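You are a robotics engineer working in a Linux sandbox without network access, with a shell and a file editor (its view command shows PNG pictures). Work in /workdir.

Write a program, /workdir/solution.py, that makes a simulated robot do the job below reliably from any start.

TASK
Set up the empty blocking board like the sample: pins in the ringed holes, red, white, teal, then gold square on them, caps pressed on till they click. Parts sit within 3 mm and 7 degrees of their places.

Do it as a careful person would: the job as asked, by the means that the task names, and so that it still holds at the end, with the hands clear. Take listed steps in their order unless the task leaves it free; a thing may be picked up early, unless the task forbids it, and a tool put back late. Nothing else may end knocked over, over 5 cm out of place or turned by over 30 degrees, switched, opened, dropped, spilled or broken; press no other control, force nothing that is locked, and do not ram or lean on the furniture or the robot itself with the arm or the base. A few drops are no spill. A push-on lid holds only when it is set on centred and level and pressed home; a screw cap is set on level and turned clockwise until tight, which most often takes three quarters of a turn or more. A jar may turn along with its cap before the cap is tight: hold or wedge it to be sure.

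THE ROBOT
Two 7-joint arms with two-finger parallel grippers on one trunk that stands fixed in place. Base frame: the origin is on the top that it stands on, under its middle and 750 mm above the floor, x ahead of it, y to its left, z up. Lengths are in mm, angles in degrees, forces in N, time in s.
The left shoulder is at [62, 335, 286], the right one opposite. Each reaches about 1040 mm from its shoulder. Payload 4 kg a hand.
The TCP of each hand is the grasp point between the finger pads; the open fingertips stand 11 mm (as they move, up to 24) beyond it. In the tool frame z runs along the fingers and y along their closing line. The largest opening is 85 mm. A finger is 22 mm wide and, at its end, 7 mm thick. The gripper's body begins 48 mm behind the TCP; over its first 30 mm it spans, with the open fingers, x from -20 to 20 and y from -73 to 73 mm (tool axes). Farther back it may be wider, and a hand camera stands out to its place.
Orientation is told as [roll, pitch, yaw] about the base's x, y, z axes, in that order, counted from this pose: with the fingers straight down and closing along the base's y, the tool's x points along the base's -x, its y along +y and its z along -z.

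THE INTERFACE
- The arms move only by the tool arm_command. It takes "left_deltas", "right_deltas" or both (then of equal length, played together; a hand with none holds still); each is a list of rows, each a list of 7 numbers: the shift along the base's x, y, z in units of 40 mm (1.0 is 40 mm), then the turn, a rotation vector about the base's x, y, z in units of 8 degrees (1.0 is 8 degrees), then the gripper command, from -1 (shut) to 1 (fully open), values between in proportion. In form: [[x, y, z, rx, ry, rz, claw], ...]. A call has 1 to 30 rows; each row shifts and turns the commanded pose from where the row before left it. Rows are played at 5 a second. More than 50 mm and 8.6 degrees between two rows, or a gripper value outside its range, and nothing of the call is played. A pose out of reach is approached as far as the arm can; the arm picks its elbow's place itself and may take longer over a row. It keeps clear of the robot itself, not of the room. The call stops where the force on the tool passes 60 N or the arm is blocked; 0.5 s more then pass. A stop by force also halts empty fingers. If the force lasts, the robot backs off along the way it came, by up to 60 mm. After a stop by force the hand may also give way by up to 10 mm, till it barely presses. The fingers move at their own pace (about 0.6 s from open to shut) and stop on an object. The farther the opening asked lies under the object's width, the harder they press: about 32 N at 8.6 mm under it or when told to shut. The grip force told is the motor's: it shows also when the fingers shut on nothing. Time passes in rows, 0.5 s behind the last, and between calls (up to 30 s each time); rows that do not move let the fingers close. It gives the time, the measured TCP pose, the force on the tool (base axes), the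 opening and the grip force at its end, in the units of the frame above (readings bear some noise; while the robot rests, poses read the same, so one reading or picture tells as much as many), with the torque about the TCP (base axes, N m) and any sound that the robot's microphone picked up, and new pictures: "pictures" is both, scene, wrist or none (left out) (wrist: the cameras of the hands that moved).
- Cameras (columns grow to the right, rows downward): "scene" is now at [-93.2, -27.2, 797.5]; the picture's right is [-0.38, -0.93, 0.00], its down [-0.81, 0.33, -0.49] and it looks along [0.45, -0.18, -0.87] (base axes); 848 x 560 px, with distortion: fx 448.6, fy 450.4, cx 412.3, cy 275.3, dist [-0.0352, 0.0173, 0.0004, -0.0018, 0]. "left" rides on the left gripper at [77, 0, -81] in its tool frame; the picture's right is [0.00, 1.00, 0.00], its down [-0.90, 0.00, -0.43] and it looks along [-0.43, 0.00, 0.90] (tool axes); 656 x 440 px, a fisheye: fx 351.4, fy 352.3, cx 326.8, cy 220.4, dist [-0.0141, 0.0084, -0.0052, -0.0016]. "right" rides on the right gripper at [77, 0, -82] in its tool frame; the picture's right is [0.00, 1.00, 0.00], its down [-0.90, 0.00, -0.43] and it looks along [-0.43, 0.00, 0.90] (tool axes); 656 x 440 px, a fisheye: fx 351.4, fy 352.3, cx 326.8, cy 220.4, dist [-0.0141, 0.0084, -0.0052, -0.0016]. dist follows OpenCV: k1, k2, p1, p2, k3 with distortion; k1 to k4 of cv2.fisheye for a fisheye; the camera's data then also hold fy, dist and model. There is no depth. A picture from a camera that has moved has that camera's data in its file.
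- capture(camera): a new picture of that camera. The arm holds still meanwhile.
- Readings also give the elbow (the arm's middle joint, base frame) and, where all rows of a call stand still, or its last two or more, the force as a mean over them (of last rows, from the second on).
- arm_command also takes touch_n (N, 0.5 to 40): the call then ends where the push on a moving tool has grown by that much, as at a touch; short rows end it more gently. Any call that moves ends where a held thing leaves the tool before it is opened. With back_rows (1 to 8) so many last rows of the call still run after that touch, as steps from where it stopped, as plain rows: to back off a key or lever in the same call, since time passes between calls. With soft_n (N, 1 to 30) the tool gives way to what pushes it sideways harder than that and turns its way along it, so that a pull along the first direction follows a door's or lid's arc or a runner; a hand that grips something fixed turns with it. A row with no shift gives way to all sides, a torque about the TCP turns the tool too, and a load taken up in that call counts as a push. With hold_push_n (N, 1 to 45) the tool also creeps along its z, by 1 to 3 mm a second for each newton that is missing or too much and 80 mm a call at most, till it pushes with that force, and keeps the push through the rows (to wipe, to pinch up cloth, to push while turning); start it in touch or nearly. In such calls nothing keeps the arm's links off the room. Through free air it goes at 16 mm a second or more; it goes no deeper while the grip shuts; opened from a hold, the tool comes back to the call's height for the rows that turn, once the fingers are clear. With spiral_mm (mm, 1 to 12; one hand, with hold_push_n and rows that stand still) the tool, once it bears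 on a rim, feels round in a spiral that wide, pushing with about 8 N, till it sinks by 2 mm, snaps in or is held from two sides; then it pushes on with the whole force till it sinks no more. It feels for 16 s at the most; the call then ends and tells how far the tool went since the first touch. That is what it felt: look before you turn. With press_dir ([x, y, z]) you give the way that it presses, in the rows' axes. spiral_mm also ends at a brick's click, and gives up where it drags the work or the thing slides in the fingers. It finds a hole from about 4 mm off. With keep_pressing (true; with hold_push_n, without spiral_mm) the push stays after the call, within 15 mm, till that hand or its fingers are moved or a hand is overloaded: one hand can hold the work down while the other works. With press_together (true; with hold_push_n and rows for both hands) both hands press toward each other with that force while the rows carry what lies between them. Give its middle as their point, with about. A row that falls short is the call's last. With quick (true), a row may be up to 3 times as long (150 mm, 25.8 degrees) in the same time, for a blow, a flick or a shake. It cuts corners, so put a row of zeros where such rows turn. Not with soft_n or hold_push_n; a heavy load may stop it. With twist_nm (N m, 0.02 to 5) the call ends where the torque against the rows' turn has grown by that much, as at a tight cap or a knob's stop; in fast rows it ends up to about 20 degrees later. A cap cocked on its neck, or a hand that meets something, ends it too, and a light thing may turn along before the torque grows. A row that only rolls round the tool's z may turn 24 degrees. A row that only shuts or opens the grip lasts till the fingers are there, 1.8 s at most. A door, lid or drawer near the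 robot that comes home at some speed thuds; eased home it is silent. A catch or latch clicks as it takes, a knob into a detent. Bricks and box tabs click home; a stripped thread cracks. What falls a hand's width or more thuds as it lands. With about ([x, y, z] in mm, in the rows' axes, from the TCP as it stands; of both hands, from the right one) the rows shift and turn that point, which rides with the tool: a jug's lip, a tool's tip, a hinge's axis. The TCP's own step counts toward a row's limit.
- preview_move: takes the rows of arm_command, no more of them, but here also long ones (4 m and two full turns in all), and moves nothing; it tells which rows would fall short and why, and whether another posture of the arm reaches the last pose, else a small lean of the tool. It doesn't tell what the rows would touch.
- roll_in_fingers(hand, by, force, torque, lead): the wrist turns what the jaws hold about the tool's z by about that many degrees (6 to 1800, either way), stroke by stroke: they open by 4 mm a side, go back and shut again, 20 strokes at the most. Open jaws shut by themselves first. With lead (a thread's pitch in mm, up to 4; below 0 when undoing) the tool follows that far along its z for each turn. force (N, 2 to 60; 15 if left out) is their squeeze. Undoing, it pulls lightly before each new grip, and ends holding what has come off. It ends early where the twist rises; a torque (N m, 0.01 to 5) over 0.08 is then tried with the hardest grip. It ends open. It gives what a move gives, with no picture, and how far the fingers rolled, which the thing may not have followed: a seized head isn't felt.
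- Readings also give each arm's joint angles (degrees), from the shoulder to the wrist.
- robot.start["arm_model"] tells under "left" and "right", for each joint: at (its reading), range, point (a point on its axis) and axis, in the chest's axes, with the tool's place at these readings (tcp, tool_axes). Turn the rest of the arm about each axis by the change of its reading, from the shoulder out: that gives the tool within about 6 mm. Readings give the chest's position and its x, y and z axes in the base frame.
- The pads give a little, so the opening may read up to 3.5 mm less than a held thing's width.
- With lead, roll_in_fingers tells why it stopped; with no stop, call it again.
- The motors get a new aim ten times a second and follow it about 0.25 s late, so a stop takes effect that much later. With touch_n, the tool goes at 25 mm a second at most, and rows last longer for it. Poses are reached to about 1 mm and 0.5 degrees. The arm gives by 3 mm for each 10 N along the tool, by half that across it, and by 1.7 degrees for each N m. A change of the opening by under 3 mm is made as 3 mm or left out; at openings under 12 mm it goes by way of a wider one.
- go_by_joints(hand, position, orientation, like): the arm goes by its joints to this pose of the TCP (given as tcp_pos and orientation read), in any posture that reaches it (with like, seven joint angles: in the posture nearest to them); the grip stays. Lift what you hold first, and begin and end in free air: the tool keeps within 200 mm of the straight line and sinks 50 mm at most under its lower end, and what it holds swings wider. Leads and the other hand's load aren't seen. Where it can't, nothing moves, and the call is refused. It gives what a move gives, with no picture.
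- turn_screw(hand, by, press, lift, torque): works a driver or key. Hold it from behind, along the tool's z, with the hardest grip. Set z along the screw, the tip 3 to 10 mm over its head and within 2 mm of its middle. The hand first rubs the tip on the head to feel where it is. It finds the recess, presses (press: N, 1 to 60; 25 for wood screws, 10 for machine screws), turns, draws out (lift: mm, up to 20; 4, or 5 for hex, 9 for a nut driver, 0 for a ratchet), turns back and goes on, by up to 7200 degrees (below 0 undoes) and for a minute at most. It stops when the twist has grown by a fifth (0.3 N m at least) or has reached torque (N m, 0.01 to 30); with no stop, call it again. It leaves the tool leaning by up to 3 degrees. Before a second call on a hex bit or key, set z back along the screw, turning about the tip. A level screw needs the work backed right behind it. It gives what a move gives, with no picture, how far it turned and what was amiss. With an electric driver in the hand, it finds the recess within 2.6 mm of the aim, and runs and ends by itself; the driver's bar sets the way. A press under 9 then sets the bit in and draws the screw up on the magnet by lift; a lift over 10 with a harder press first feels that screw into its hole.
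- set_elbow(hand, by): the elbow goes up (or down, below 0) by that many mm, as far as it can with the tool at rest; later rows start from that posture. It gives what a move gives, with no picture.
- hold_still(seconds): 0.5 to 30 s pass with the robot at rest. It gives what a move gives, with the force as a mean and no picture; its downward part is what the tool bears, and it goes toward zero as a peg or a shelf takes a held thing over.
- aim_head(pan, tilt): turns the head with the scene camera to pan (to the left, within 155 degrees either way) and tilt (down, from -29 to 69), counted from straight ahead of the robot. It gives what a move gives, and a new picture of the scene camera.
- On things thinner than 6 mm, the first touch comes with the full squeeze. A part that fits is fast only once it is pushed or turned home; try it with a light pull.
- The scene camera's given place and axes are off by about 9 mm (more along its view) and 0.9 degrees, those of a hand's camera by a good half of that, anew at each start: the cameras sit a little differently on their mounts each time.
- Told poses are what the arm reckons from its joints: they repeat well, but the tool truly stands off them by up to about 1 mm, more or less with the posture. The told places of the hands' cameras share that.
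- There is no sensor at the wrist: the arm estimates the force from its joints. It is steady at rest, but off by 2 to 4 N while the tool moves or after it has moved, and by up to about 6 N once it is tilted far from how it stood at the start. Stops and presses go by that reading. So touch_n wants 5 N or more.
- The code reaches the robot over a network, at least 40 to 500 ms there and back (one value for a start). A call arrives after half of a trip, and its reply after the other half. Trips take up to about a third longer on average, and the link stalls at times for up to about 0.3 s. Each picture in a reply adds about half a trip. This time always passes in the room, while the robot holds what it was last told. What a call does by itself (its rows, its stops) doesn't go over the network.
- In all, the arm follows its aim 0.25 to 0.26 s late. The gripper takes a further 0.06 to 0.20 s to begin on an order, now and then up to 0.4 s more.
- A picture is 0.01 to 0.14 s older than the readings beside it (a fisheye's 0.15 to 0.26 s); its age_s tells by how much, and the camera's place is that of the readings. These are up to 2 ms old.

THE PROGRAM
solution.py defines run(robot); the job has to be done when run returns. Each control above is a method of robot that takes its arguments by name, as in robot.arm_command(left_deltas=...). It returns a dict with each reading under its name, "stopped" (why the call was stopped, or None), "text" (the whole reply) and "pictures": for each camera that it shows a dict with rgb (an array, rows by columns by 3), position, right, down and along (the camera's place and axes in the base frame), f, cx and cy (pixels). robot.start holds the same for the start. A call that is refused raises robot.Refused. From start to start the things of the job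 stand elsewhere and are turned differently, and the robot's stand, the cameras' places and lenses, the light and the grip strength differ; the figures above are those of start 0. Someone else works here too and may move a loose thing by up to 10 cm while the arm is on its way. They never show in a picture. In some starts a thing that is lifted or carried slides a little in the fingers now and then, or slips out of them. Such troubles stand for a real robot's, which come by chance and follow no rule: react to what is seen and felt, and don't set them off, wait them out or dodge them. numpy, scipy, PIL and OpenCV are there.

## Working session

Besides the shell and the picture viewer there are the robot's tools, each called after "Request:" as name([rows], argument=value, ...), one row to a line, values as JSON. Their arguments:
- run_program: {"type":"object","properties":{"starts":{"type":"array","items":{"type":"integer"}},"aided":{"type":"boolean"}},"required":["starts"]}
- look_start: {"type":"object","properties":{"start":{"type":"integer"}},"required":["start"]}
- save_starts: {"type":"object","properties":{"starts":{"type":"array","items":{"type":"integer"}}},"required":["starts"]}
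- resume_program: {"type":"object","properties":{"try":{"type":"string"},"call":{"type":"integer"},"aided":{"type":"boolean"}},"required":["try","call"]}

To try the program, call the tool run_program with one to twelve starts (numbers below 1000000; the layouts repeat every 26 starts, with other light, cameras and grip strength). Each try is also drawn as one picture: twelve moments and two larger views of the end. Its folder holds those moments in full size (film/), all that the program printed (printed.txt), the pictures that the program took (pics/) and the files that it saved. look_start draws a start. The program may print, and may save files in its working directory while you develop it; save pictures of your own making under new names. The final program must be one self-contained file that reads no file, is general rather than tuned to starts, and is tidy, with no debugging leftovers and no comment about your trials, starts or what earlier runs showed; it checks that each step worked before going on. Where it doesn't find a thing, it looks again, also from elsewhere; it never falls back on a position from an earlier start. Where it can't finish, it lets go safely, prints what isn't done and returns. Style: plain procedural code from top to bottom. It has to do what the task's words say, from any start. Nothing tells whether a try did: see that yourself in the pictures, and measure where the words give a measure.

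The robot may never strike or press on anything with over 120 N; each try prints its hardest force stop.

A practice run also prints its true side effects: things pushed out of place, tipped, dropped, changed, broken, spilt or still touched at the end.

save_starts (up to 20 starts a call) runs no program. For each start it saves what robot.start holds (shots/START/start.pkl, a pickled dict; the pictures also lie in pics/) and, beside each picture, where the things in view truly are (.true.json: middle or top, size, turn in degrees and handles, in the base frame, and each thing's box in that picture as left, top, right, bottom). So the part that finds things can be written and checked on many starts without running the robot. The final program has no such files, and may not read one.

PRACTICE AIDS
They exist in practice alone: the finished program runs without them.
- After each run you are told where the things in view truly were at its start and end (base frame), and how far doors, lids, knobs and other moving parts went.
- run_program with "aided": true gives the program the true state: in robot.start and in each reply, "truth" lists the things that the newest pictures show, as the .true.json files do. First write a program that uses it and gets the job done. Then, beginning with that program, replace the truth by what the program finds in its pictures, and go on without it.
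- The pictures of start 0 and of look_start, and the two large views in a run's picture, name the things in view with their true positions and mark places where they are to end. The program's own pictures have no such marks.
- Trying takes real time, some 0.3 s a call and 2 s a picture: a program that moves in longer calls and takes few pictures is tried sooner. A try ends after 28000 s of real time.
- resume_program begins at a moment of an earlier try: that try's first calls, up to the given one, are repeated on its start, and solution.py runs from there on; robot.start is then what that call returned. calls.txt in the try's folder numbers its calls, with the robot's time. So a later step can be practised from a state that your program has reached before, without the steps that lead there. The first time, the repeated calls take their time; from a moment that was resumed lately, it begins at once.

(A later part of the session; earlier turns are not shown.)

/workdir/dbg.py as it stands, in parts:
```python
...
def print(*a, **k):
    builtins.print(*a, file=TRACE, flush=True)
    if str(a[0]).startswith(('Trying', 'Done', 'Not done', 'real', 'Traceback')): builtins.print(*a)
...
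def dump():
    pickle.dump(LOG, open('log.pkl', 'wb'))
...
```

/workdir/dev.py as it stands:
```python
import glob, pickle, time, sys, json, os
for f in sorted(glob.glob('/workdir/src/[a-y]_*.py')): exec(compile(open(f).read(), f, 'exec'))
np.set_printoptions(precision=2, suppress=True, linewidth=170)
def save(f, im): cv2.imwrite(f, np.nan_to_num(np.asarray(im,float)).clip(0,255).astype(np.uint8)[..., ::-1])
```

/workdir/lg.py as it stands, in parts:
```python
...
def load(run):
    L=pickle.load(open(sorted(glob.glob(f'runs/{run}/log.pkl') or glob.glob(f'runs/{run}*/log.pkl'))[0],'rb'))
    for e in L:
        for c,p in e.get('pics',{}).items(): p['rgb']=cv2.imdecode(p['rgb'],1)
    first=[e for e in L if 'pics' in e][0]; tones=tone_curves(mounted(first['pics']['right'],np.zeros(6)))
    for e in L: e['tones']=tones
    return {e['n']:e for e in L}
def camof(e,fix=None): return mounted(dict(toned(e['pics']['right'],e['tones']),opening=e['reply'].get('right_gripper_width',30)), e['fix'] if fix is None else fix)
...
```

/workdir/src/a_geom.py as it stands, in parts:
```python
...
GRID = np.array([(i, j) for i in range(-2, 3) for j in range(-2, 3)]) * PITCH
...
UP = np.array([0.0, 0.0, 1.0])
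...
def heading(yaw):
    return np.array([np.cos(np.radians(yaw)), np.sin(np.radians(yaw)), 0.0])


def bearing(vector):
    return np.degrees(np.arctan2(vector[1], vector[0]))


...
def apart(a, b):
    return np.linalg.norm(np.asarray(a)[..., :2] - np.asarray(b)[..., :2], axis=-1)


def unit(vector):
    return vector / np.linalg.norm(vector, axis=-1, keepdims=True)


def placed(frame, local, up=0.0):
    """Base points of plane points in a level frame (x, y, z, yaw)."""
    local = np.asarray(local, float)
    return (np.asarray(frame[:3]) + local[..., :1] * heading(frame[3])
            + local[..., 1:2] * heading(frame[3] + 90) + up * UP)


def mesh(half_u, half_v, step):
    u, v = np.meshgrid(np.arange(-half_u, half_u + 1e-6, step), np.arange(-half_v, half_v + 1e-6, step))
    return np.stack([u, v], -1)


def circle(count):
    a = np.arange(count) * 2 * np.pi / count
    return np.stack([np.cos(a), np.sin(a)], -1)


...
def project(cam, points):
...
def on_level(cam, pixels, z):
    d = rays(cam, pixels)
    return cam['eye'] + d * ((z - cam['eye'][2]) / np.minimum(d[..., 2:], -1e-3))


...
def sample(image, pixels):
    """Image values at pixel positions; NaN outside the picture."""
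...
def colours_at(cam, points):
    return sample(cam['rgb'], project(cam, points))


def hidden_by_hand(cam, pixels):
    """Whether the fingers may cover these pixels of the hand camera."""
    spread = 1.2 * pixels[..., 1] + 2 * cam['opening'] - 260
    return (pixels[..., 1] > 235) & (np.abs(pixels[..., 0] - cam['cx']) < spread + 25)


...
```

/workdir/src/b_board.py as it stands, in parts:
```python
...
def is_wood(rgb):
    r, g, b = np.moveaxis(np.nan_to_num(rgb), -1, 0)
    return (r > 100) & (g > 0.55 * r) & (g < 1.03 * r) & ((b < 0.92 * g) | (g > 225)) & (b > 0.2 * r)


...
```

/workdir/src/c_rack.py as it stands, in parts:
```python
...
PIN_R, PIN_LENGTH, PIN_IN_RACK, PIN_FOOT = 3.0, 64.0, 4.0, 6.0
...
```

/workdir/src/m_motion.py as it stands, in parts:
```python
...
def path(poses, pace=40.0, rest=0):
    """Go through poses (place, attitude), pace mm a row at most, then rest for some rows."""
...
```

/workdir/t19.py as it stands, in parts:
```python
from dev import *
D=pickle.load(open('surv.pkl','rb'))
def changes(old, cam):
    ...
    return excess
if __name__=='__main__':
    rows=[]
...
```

```bash
cd /workdir; cat > t20.py <<'E'
from dev import *
D=pickle.load(open('surv.pkl','rb'))
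SC=float(os.environ.get('SC',45))
ROD_ALONG, ROD_ACROSS = np.arange(-40.0, 41.0, 4.0), np.array([-6, -1.5, 0, 1.5, 6])
ROD_WEIGHTS = np.outer(np.abs(ROD_ALONG) < 31, [-0.3, 1, 1, 1, -0.3]) / 45 - np.outer(np.abs(ROD_ALONG) > 34, [0, 1, 1, 1, 0]) / 60
UNKNOWN = 0.2

def changes(old, cam, known):
    """The camera with a picture of how much (0 to 1) has changed since an old one from the same pose, known rods aside."""
    pixels = np.indices(cam['rgb'].shape[1::-1]).T
    now = cv2.GaussianBlur(cam['rgb'].astype(np.float32), (0, 0), 0.7)
    then = cv2.GaussianBlur(colours_at(old, on_level(cam, pixels, 10.0)), (0, 0), 0.5)
    hidden = np.isnan(then[..., 0]) | hidden_by_hand(dict(cam,opening=-20), pixels)
    then = np.where(hidden[..., None], now, then)
    then += cv2.medianBlur(np.clip(now - then + 128.5, 0, 255).astype(np.uint8), 25) - np.float32(128)
    near = cv2.getStructuringElement(cv2.MORPH_ELLIPSE, (5, 5))
    low, high = cv2.erode(then, near), cv2.dilate(then, near)
    excess = now - np.clip(now, low, high)
    change = np.tanh(np.where(is_wood(then), -excess[..., 0], np.linalg.norm(excess, axis=-1)) / SC)
    change = np.maximum(change, UNKNOWN * np.clip((high - low).max(-1) / 60 - 1, 0, 1))
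    for ends in project(cam, known).round().astype(int):
        cv2.line(change, *ends.tolist(), 0.5 * UNKNOWN, 9)
    return dict(cam, change=np.where(hidden, np.nan, change))

def agreed(scores):
    """The geometric mean of the scores of some views; a view that has none counts as doubtful."""
    return np.exp(np.log(np.maximum(np.nan_to_num(scores, nan=UNKNOWN), 0.05)).mean(0))

def rod_score(cams, rods):
    scores = []
    for cam in cams:
        sides = unit(np.cross(rods[:, 3:], rods[:, :3] - cam['eye']))
        points = (rods[:, None, None, :3] + ROD_ALONG[:, None, None] * rods[:, None, None, 3:]
                  + ROD_ACROSS[:, None] * sides[:, None, None])
        scores.append((np.nan_to_num(sample(cam['change'], project(cam, points)), nan=UNKNOWN) * ROD_WEIGHTS).sum((1, 2)))
    return agreed(scores)

def best_rod(cams, rods, freedom):
    chance = np.random.default_rng(0)
    for spread in (2.0, 2.0, 1.4, 1.0, 0.7, 0.5, 0.3, 0.2, 0.1, 0.1):
        scores = rod_score(cams, rods)
        best = rods[np.argsort(-scores)[:10]]
        rods = np.resize(best, (300, 6)) + spread * chance.normal(size=(300, 6)) * freedom
        rods[:, 3:] = unit(rods[:, 3:])
        rods[:, :3] += 2 * spread * chance.normal(size=(300, 1)) * rods[:, 3:] * freedom[:3]
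    return best[0], scores.max()

def new_rod(cams, middle):
    plane = placed([*middle, 0], mesh(280, 280, 2.5)).reshape(-1, 3)
    spots = np.concatenate([plane + z * UP for z in np.arange(3, 85, 4.0)])
    score = agreed([sample(cam['change'], project(cam, spots)) for cam in cams])
    spots = spots[np.argsort(-score)[:300]]
    a, b = np.nonzero(np.triu(np.abs(np.linalg.norm(spots[:, None] - spots, axis=-1) - 35) < 25))
    a,b=a[::len(a)//3000+1],b[::len(a)//3000+1]
    free = np.c_[(spots[a] + spots[b]) / 2, unit(spots[a] - spots[b] + 1e-3)]
    fits=[best_rod(cams, free, [1, 1, 1, 0.03, 0.03, 0.03])]
    lev = np.concatenate([np.c_[free[:, :2], np.full(len(free), z), unit(free[:, 3:] * [1, 1, 0])] for z in (3, 24)])
    fits.append(best_rod(cams, lev, [1, 1, 0, 0.03, 0.03, 0]))
    up = np.concatenate([np.c_[spots[:, :2], np.tile([foot + PIN_LENGTH / 2, 0, 0, 1], (len(spots), 1))] for foot in (0, 5, 21)])
    fits.append(best_rod(cams, up, [1, 1, 0, 0, 0, 0]))
    return fits
if __name__=='__main__':
  for d in D:
    if sys.argv[1:] and d['name'] not in sys.argv[1:]: continue
    known=[p for p in d['pins']+d['gone'] if p['tilt']<10 and 34<p['centre'][2]<40]
    lost=[p for p in d['pins'] if p not in known]
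    known=np.array([[np.array(p['centre'])-18*UP,np.array(p['centre'])+32*UP] for p in known]).reshape(-1,2,3)
    t=time.time()
    cams=[changes(o,n,known) for o,n in zip(d['old'],d['new'])]
    fits=new_rod(cams,np.r_[(d['board'][:2]+d['rack'][:2])/2,0])
    txt=''
    for rod,q in fits:
        txt+=' | %.2f z%.0f t%.0f'%(q,rod[2],np.degrees(np.arccos(abs(rod[5]))))
        if lost:
            p=min(lost,key=lambda p:apart(p['centre'],rod)); e=rod[:3]-p['centre']
            txt+=' %s %.0f'%((e-rod[3:]*(e@rod[3:])).round(1),e@rod[3:]) if np.linalg.norm(e)<15 else ' far'
    print(d['name'],[(p['centre'][2],p['tilt']) for p in lost],txt)
E
python3 t20.py
```

```text
230:72 []  | 0.19 z2 t31 | 0.16 z24 t90 | 0.14 z32 t0
230:96 [(3.0, 90)]  | 0.94 z5 t90 [-0.5  0.6  2. ] 2 | 0.93 z3 t90 [-0.5  0.7  0. ] 2 | 0.26 z32 t0 far
230:147 [(3.0, 90)]  | 0.77 z1 t89 [ 0.2 -0.  -1.7] 4 | 0.76 z3 t90 [0.2 0.  0. ] 4 | 0.53 z32 t0 far
513:72 [(3.0, 90)]  | 0.87 z5 t90 [0.9 0.9 1.6] -1 | 0.87 z3 t90 [0.7 0.7 0. ] -1 | 0.40 z32 t0 far
513:96 [(3.0, 90)]  | 0.94 z4 t89 [-1.8  1.7  0.9] 0 | 0.94 z3 t90 [-1.9  1.7  0. ] -0 | 0.20 z32 t0 far
513:147 [(54.0, 0)]  | 0.52 z60 t6 [-3.4  4.4  0.6] -6 | 0.18 z24 t90 far | 0.44 z53 t0 [-3.   3.2  0. ] -1
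527:99 [(3.0, 90)]  | 0.93 z3 t89 [-1.4  1.5  0.2] 2 | 0.93 z3 t90 [-1.4  1.5  0. ] -2 | 0.16 z53 t0 far
527:123 [(54.0, 0)]  | 0.78 z59 t2 [-2.3  2.8  0.1] 5 | 0.20 z3 t90 far | 0.72 z53 t0 [-2.3  2.9  0. ] -1
527:147 [(3.0, 90), (3.0, 90)]  | 0.75 z3 t90 [-2.2  1.  -0. ] 3 | 0.75 z3 t90 [-2.3  1.1  0. ] 3 | 0.43 z32 t0 far
528:102 [(3.0, 90)]  | 0.75 z5 t80 [1.  0.4 2. ] -1 | 0.73 z3 t90 [0.7 0.6 0. ] -0 | 0.31 z32 t0 far
528:126 [(3.0, 90)]  | 0.96 z5 t88 [-0.2  2.8  2. ] 0 | 0.95 z3 t90 [-0.2  2.8  0. ] 1 | 0.28 z32 t0 far
528:150 [(3.0, 90)]  | 0.85 z6 t88 [0.8 1.2 3.4] 3 | 0.83 z3 t90 [1.1 1.4 0. ] 5 | 0.36 z32 t0 far
529:72 [(3.0, 90)]  | 0.94 z5 t89 [-0.3  1.1  2.5] -1 | 0.93 z3 t90 [-0.4  1.3  0. ] -0 | 0.23 z32 t0 far
529:95 []  | 0.16 z59 t38 | 0.17 z3 t90 | 0.12 z32 t0
529:146 [(3.0, 90)]  | 0.57 z5 t87 [ 0.3 -0.2  2.1] -0 | 0.56 z3 t90 [-0.3  0.2  0. ] -1 | 0.26 z32 t0 far
530:100 [(3.0, 90)]  | 0.83 z5 t84 [-0.1  0.3  2.7] -2 | 0.82 z3 t90 [-0.2 -0.2  0. ] -3 | 0.41 z32 t0 far
530:124 [(3.0, 90)]  | 0.80 z6 t90 [-2.  -0.8  2.8] 1 | 0.79 z3 t90 [-1.7 -0.6  0. ] 0 | 0.47 z32 t0 far
530:148 [(7.0, 98)]  | 0.81 z10 t79 [-0.9  0.1  2.9] 0 | 0.62 z3 t90 [-0.6  0.7 -4. ] -2 | 0.36 z32 t0 far
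531:73 [(3.0, 90)]  | 0.93 z2 t87 [ 0.3  0.7 -1.1] -0 | 0.92 z3 t90 [0.3 0.8 0. ] -0 | 0.31 z32 t0 far
531:97 [(14.0, 113)]  | 0.87 z10 t62 [ 0.8 -0.  -0.9] 6 | 0.66 z3 t90 [  0.4  -0.3 -11. ] 6 | 0.41 z32 t0 far
531:148 [(6.0, 96)]  | 0.73 z14 t24 far | 0.51 z3 t90 [-0.8 -0.2 -3. ] 7 | 0.45 z32 t0 far
532:72 [(3.0, 90)]  | 0.80 z2 t83 [ 0.1  0.6 -1.2] -4 | 0.79 z3 t90 [0.1 0.2 0. ] -6 | 0.43 z32 t0 far
532:96 [(25.0, 90)]  | 0.69 z24 t88 [ 1.  -1.8 -1.4] 1 | 0.69 z24 t90 [ 1.  -1.8 -1. ] 1 | 0.45 z32 t0 [ 5.8 -1.2  0. ] 7
532:147 [(54.0, 0)]  | 0.41 z59 t3 [-1.3 -1.3  0. ] 5 | 0.17 z24 t90 far | 0.38 z53 t0 [-1.6 -1.3  0. ] -1
533:72 []  | 0.18 z3 t42 | 0.15 z3 t90 | 0.13 z37 t0
533:123 [(3.0, 90)]  | 0.94 z5 t88 [-1.6  1.   1.7] -1 | 0.93 z3 t90 [-1.5  1.1  0. ] -1 | 0.21 z32 t0 far
533:147 []  | 0.21 z47 t43 | 0.16 z3 t90 | 0.15 z32 t0
534:71 [(25.0, 90)]  | 0.82 z24 t84 [ 1.8 -2.  -1.1] -3 | 0.81 z24 t90 [ 1.7 -2.1 -1. ] 2 | 0.40 z32 t0 [-4.5 -6.6  0. ] 7
534:95 []  | 0.15 z55 t34 | 0.15 z3 t90 | 0.13 z32 t0
534:145 []  | 0.30 z20 t10 | 0.18 z24 t90 | 0.26 z32 t0
535:98 [(3.0, 90)]  | 0.57 z5 t85 [0.1 2.7 2.4] 3 | 0.56 z3 t90 [0.3 2.7 0. ] 3 | 0.24 z53 t0 far
535:122 [(3.0, 90)]  | 0.34 z2 t76 [ 0.9  4.4 -2.5] -6 | 0.33 z3 t90 [0.3 4.4 0. ] -4 | 0.20 z32 t0 far
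535:146 [(3.0, 90), (3.0, 90)]  | 0.55 z4 t89 [-0.8  2.8  0.8] 1 | 0.54 z3 t90 [-0.8  2.9  0. ] 1 | 0.27 z32 t0 far
536:117 [(3.0, 90)]  | 0.91 z7 t89 [-0.8  0.2  3.5] 1 | 0.89 z3 t90 [-0.7  0.1  0. ] 1 | 0.36 z32 t0 far
536:144 [(3.0, 90)]  | 0.85 z2 t82 [ 0.1  0.3 -1.2] 4 | 0.83 z3 t90 [-0. -0.  0.] 3 | 0.33 z32 t0 far
536:168 [(6.0, 84)]  | 0.85 z9 t83 [0.3 0.2 2.6] 0 | 0.79 z3 t90 [-0.1  0.1 -3. ] 1 | 0.31 z32 t0 far
```

```bash
cd /workdir; cat > t24.py <<'E'
from t20 import *
rows=[]
for name in sys.argv[1:]:
    d=[d for d in D if d['name']==name][0]
    p=np.array(d['pins'][-1]['centre'],float); row=[]
    for n in d['new']:
        px=project(n,p); im=cv2.resize(cv2.getRectSubPix(n['rgb'],(70,70),tuple(map(float,px))),None,fx=5,fy=5,interpolation=cv2.INTER_CUBIC)
        t=d['pins'][-1]; ax=UP if t['tilt']<10 else heading(t['yaw'])
        for q in np.vstack([p+np.linspace(-32,32,5)[:,None]*ax, placed(d['board'],GRID)]):
            cv2.circle(im,((project(n,q)-px+35)*5).round().astype(int).tolist(),2,(0,255,0),-1)
        row.append(im)
    rows.append(np.hstack(row))
save('/tmp/a.png',np.vstack(rows))
E
python3 t24.py 527:123 513:147 528:126
```

```text
(no output)
```

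View /tmp/a.png

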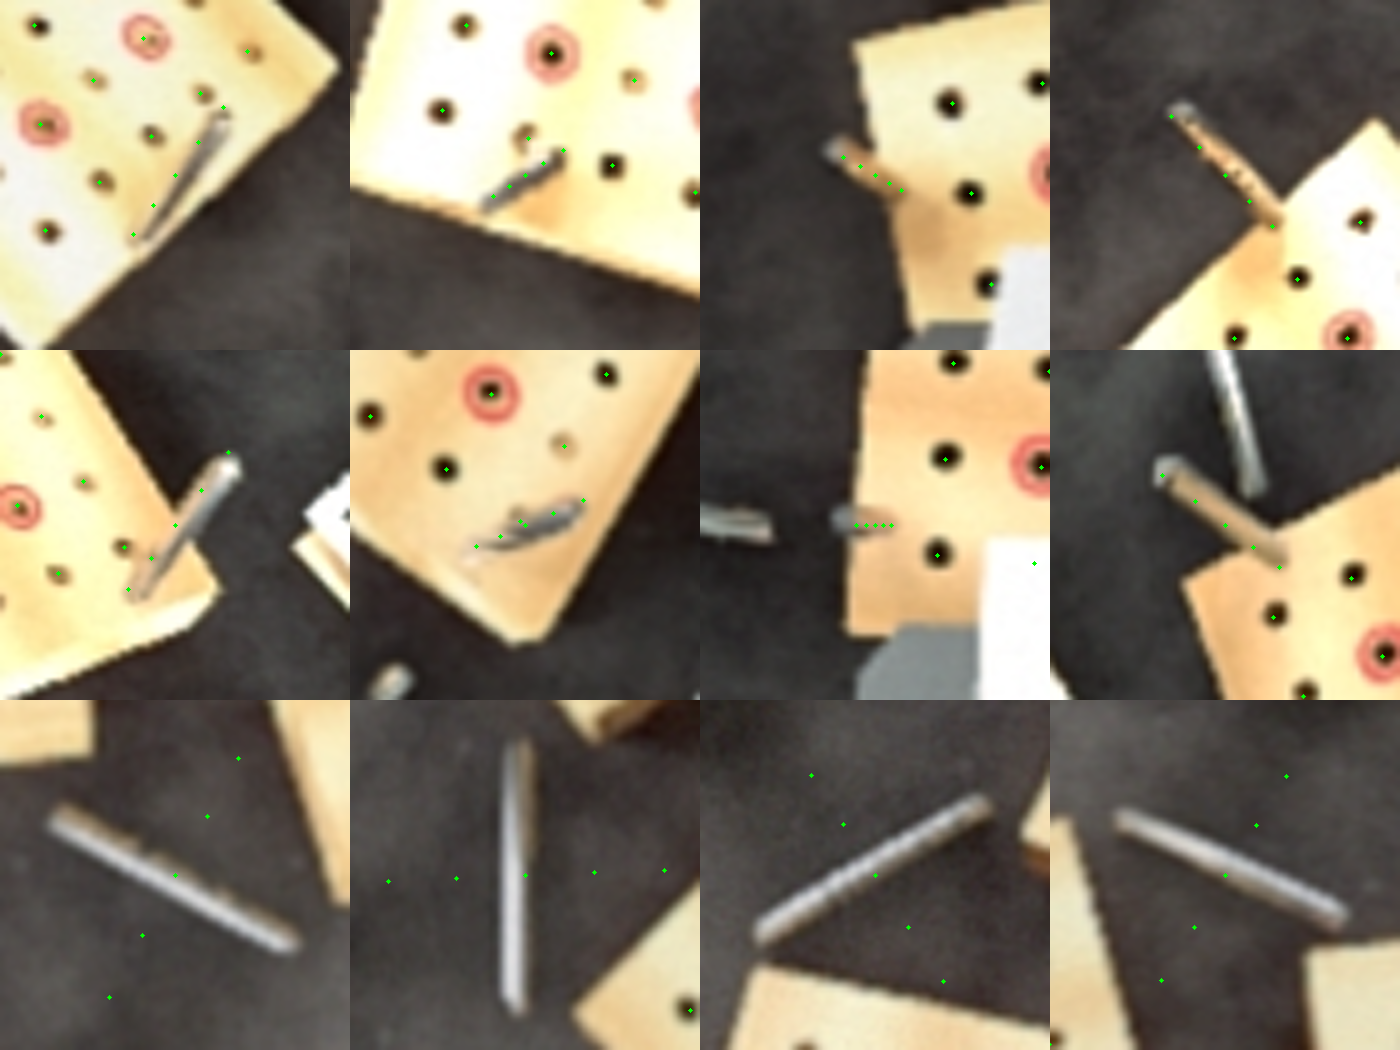

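```bash
cd /workdir; grep -n "def pinkness" -A6 src/e_cap.py; grep -n "hidden_by_hand\|FLOORS\|first views\|'before'\|islice\|rod_score\|slant_views" src/*.py; grep -n "sight_pin\|in hand\|thread\|Trying" runs/027_start526/trace.txt | grep -v "t [0-9]" | sed -n 1,70p
```

```text
10:def pinkness(rgb):
11-    """Above zero where the colour is that of a cap."""
12-    r, g, b = np.moveaxis(np.asarray(rgb, np.float32), -1, 0)
13-    return np.minimum.reduce([(r - g) - 0.12 * r - 10, 1.5 * (b - g) - 0.06 * r - 6, 2 * (b - 0.47 * r)])
14-
15-
16-def cap_blobs(cam):
src/a_geom.py:2:from itertools import islice
src/a_geom.py:136:def hidden_by_hand(cam, pixels):
src/f_rod.py:5:FLOORS = (0.0, (RACK_TOP + BOARD_TOP) / 2)
src/f_rod.py:19:def rod_score(cam, rods):
src/f_rod.py:25:    contrast = rod_contrast(sample(cam['rgb'], pixels)) * ~hidden_by_hand(cam, pixels[:, :, 4])
src/f_rod.py:30:    return np.exp(np.mean([np.log(np.maximum(rod_score(cam, rods), 0.1)) for cam in cams], axis=0))
src/f_rod.py:39:        rgb = np.where(hidden_by_hand(cam, pixels)[..., None], np.nan, sample(cam['rgb'], pixels))
src/f_rod.py:69:    fits = [best_rod(cams, streak_rods(*streak, [floor + PIN_R], [0]), [1, 1, 0, 0.03, 0.03, 0]) for floor in FLOORS]
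src/n_look.py:147:    S['before'] = [cam for cam, _ in islice(lookouts(), 2)]
src/n_look.py:148:    S['first views'] = [mounted(view[0], fix) for view in views] + S['before']
src/o_room.py:38:        shown = np.isfinite(rgb[..., 0]) & ~hidden_by_hand(cam, pixels)
src/p_pins.py:39:    return np.sort([rod_score(cam, rod[None])[0] for cam in S['first views']])[-3:].mean()
src/p_pins.py:42:def slant_views(target, yaws):
src/p_pins.py:50:    cams = slant_views(np.r_[place[:2], 40], azimuth(place) + np.array([90, 180, 270]))
src/p_pins.py:52:    for floor in FLOORS:
src/p_pins.py:65:        for old in S['before'][count:count + 1] if len(streaks) else ():
src/p_pins.py:66:            streaks = streaks[rod_score(old, streaks) < 0.45 * rod_score(cam, streaks)]
src/p_pins.py:72:            cams = slant_views(streak[:3], bearing(streak[3:]) + np.array([90, 270])) + [cam]
src/p_pins.py:75:            yield rod, quality - 0.3 * (count >= len(S['before']))
41:Trying again: the pin is not in the hand.
130:  #161 capture sight_pin/view_board/look
131:in hand [-31.13  -0.    56.3 ] [-1.69  0.88 -1.67]
137:  #168 capture sight_pin/view_board/look
138:in hand [-32.35   0.87  54.17] [-2.2   0.52 -2.21]
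143:thread [0. 0.] True 0.10899759816273047 
146:  #176 capture sight_pin/view_board/look
147:in hand [-34.55   1.39  51.96] [-1.68 -0.36 -1.68]
152:thread [0. 0.] True 0.532518465205996 
155:  #184 capture sight_pin/view_board/look
156:in hand [-36.23   1.03  50.28] [-1.42  0.37 -1.42]
161:thread [0. 0.] True -0.03186525253806849 
164:  #192 capture sight_pin/view_board/look
165:in hand [-37.65   1.39  48.86] [-0.53  0.   -0.53]
170:thread [0. 0.] True 1.20100301808165 
173:  #200 capture sight_pin/view_board/look
174:in hand [-38.18   1.4   48.33] [-1.5  -0.38 -1.5 ]
179:thread [0. 0.] True 1.1986820191432201 
182:  #208 capture sight_pin/view_board/look
183:in hand [-39.68   1.02  46.83] [-0.53  0.5  -0.53]
188:thread [0. 0.] True 1.1622902908672472 
190:Trying again: the pin did not go into its hole.
193:  #217 capture sight_pin/view_board/look
194:in hand [-40.22   1.51  46.3 ] [-0.44 -0.37 -0.44]
200:  #224 capture sight_pin/view_board/look
201:in hand [-41.36   1.14  46.56] [-0.53 -0.13 -0.53]
206:thread [0. 0.] True 0.0600075996903513 
209:  #232 capture sight_pin/view_board/look
210:in hand [-41.89   1.01  46.03] [-0.53 -0.13 -0.53]
215:thread [0. 0.] True 0.12344723758030796 
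218:  #240 capture sight_pin/view_board/look
219:in hand [-42.42   0.89  45.5 ] [-0.44  0.13 -0.44]
224:thread [0. 0.] True 0.10535842160236086 
227:  #248 capture sight_pin/view_board/look
228:in hand [-42.86   1.01  45.06] [-0.44 -0.12 -0.44]
233:thread [0. 0.] True 0.3165161356658075 
236:  #256 capture sight_pin/view_board/look
237:in hand [-43.3    0.89  44.61] [-0.  0.  0.]
242:thread [0. 0.] True 0.44110709774314216 
245:  #264 capture sight_pin/view_board/look
246:in hand [-43.3    0.89  44.61] [-0.18 -0.25 -0.18]
251:thread [0. 0.] True 0.5013700687833165 
253:Trying again: the pin did not go into its hole.
256:  #273 capture sight_pin/view_board/look
257:in hand [-43.48   0.64  44.44] [0.09 0.25 0.09]
263:  #280 capture sight_pin/view_board/look
264:in hand [-43.33   0.89  44.47] [-0. -0. -0.]
269:thread [0. 0.] True -0.03131102846113265 
272:  #288 capture sight_pin/view_board/look
273:in hand [-43.33   0.89  44.47] [0. 0. 0.]
278:thread [0. 0.] True 0.13128223305334075 
281:  #296 capture sight_pin/view_board/look
282:in hand [-43.33   0.89  44.47] [-0.09  0.   -0.09]
287:thread [0. 0.] True 0.14176899411400257 
290:  #304 capture sight_pin/view_board/look
291:in hand [-43.42   0.89  44.38] [-0.09  0.   -0.09]
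296:thread [0. 0.] True -0.0943938645209812 
299:  #312 capture sight_pin/view_board/look
300:in hand [-43.51   0.89  44.29] [-0.09  0.13 -0.09]
305:thread [0. 0.] True 0.39709480124840013 
308:  #320 capture sight_pin/view_board/look
309:in hand [-43.6    1.01  44.2 ] [-0.18  0.12 -0.18]
314:thread [0. 0.] True 0.4077729468160669 
316:Trying again: the pin did not go into its hole.
382:  #404 capture sight_pin/view_board/look
383:in hand [-32.66  -0.    56.4 ] [-2.04  0.52 -2.02]
389:  #411 capture sight_pin/view_board/look
390:in hand [-35.02   0.52  54.7 ] [-1.68  0.51 -1.68]
395:thread [0. 0.] True 0.31602738699480426 
398:  #419 capture sight_pin/view_board/look
```

```bash
cd /workdir; cat > t25.py <<'E'
from lg import *
ims=[]
for a in sys.argv[1:]:
    r,n=a.split(':'); L=load(r); e=L[int(n)]; c=camof(e); foot=e['at']+e['axes']@e['state']['point']
    px=project(c,foot); im=cv2.resize(cv2.getRectSubPix(c['rgb'],(90,90),tuple(map(float,px))),None,fx=4,fy=4,interpolation=cv2.INTER_CUBIC)
    for q in foot+3*np.c_[circle(8),np.zeros(8)]: cv2.circle(im,((project(c,q)-px+45)*4).round().astype(int).tolist(),1,(0,255,0),-1)
    print(a,px,(c['eye']-foot),e['state']['aim'][1]); ims.append(im)
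while len(ims)%4: ims.append(ims[0]*0)
save('/tmp/a.png',np.vstack([np.hstack(ims[i:i+4]) for i in range(0,len(ims),4)]))
E
for s in 522 512 515; do grep -B1 "in hand \[-[23]" runs/027_start$s/trace.txt | grep -v '^--' | tr '\n' ' '| sed 's/capture sight_pin.view_board.look//g'; echo; done; python3 t25.py 027_start526:{161,168,176,184,192,404,411,419}
```

```text
  #121  in hand [-30.73  -0.    56.35] [-1.33 -0.14 -1.32]   #128  in hand [-32.19  -0.14  55.16] [-1.42  0.12 -1.41]   #248  in hand [-32.17  -0.    56.6 ] [-0.27 -0.37 -0.27]   #255  in hand [-31.8   -0.37  55.71] [-0.09  0.25 -0.09] 
  #160  in hand [-31.78   0.    55.98] [-0.09  0.   -0.09]   #167  in hand [-32.15   0.    56.17] [-1.42  0.76 -1.41] 
  #182  in hand [-32.23  -0.    56.39] [-0.44  0.12 -0.44]   #189  in hand [-33.43   0.13  56.7 ] [0.09 0.   0.09] 
027_start526:161 [333.73 291.08] [ -6.43  25.28 179.49] [  0.04  44.92 114.67]
027_start526:168 [335.36 294.83] [ -5.71  24.43 178.74] [ -0.08  45.04 114.47]
027_start526:176 [336.71 300.87] [ -3.08  21.59 178.56] [  0.04  45.   114.55]
027_start526:184 [335.46 304.94] [ -2.99  19.35 178.66] [  0.04  45.   114.79]
027_start526:192 [336.96 309.61] [ -0.76  17.77 178.54] [  0.12  45.   114.67]
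027_start526:404 [334.54 292.21] [ -6.02  24.97 180.54] [  0.    44.92 114.42]
027_start526:411 [335.25 297.93] [ -4.8   23.04 180.94] [ -0.04  45.   114.46]
027_start526:419 [335.82 302.77] [ -3.21  21.19 180.9 ] [  0.08  45.04 114.58]
```

View /tmp/a.png

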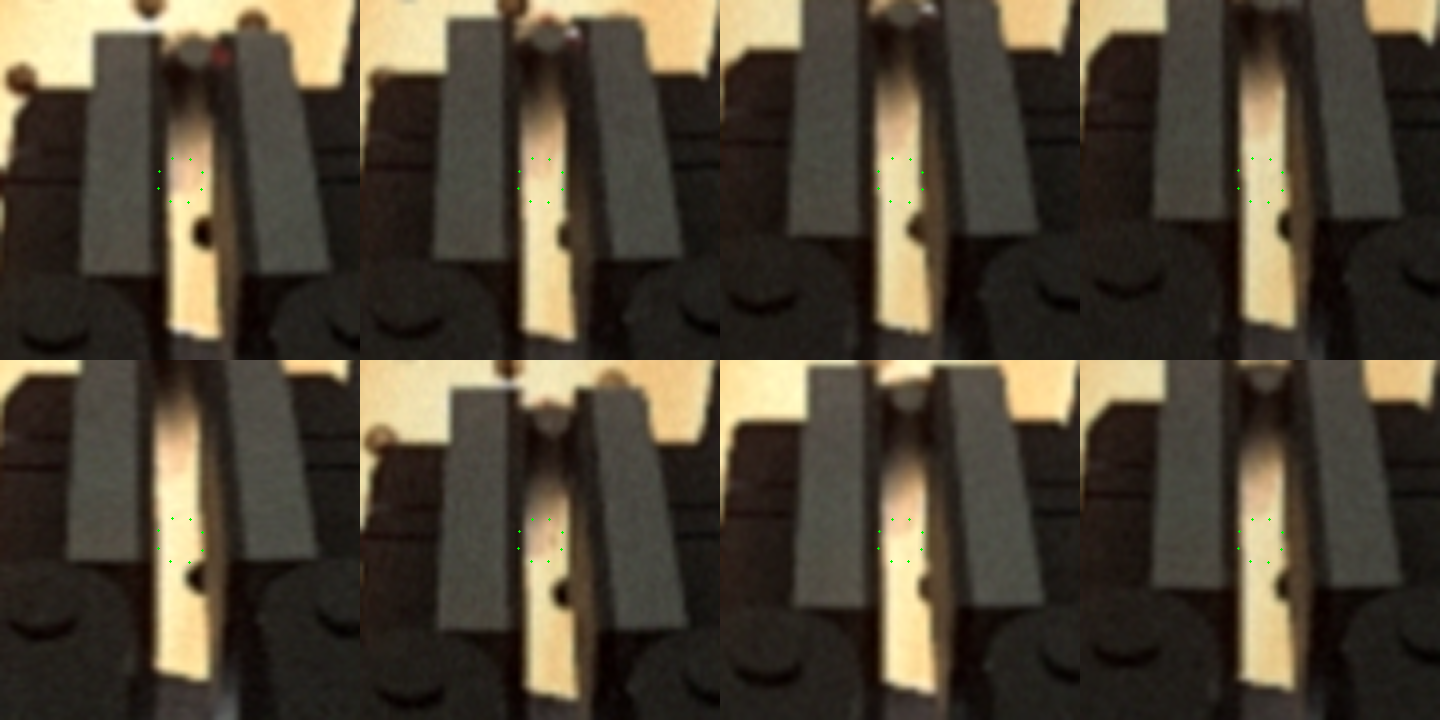

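```bash
cd /workdir; cat > t26.py <<'E'
from lg import *
out=[]
for d in sorted(glob.glob('runs/02[4-7]_start*')):
    if not os.path.exists(d+'/log.pkl'): continue
    L=load(d[5:]); k=0; nominal=None
    for n,e in L.items():
        st=e['state']
        if st['held']!='pin': nominal=None; k=0
        if 'pics' in e and st['held']=='pin' and 'view_board' in e['who'] and st['aim'][1][1]>30:
            if nominal is None: nominal=st['point']
            k+=1
            if k>3: continue
            c=camof(e); c.pop('told'); out.append((d[5:]+':%d'%n,c,e['at']+e['axes']@nominal,-heading(st['aim'][1][2])))
pickle.dump(out,open('slant.pkl','wb')); print(len(out))
ims=[]
for name,c,foot,fw in out:
    g=placed(np.r_[foot,bearing(fw)],mesh(12,5,0.125))
    im=np.nan_to_num(colours_at(c,g)).swapaxes(0,1)[::-1].copy(); im[96+24,:8]=(0,255,0); cv2.putText(im,name[1:3]+name[9:],(0,10),0,.35,(255,255,255),1); ims.append(im)
while len(ims)%17: ims.append(ims[0]*0)
save('/tmp/a.png',np.vstack([np.hstack(ims[i:i+17]) for i in range(0,len(ims),17)]))
E
python3 t26.py
```

```text
26
```

View /tmp/a.png

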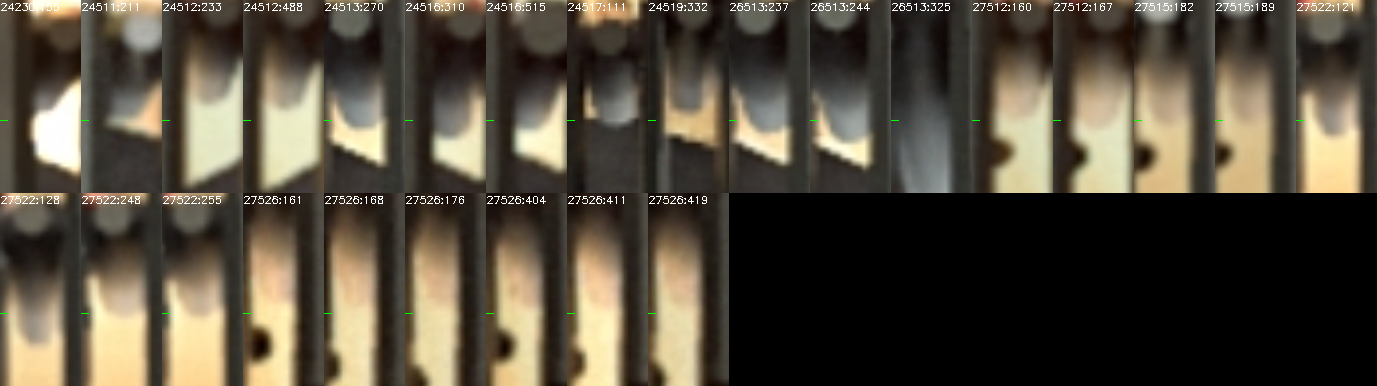

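```bash
cd /workdir; cat > t27.py <<'E'
from dev import *
out=pickle.load(open('slant.pkl','rb'))
def foot_from_above(cam, foot, forward):
    shifts = placed(np.r_[0, 0, 0, bearing(forward)], mesh(4.5, 0.75, 0.125))[..., None, :]
    arc = np.array([heading(bearing(-forward) + a) for a in np.linspace(-45, 45, 9)])
    inside, outside, beyond = [np.nan_to_num(colours_at(cam, foot + shifts + (PIN_R + d) * arc)).mean(-1) for d in (-0.7, 0.7, 2.0)]
    score = np.tanh((outside - inside - np.maximum(beyond - outside, 0)) / 20).mean(-1)
    score = cv2.GaussianBlur(np.median(outside - inside - 1.5*np.maximum(beyond - outside, 0),axis=-1), (0, 0), 1.5)
    score = score*(1-0.05 * np.linalg.norm(shifts[..., 0, :], axis=-1))
    at = np.unravel_index(score.argmax(), score.shape)
    return foot + shifts[at][0], score[at]
ims=[]
for name,c,foot,fw in out:
    f,s=foot_from_above(c,foot,fw)
    g=placed(np.r_[foot,bearing(fw)],mesh(12,5,0.125))
    im=np.nan_to_num(colours_at(c,g)).swapaxes(0,1)[::-1].copy(); cv2.putText(im,'%.0f'%s,(0,12),0,.5,(255,255,255),1); ims.append(im)
    u,v=(f-foot)@fw,(f-foot)@np.cross(UP,fw)
    for a in np.radians([-60,-30,0,30,60]): cv2.circle(im,(int(round(40+8*(v+3*np.sin(a)))),int(round(96-8*(u-3*np.cos(a))))),1,(0,255,0),-1)
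while len(ims)%13: ims.append(ims[0]*0)
save('/tmp/a.png',cv2.resize(np.vstack([np.hstack(ims[i:i+13]) for i in range(0,len(ims),13)]),None,fx=1.3,fy=1.3))
E
python3 t27.py
```

```text
(no output)
```

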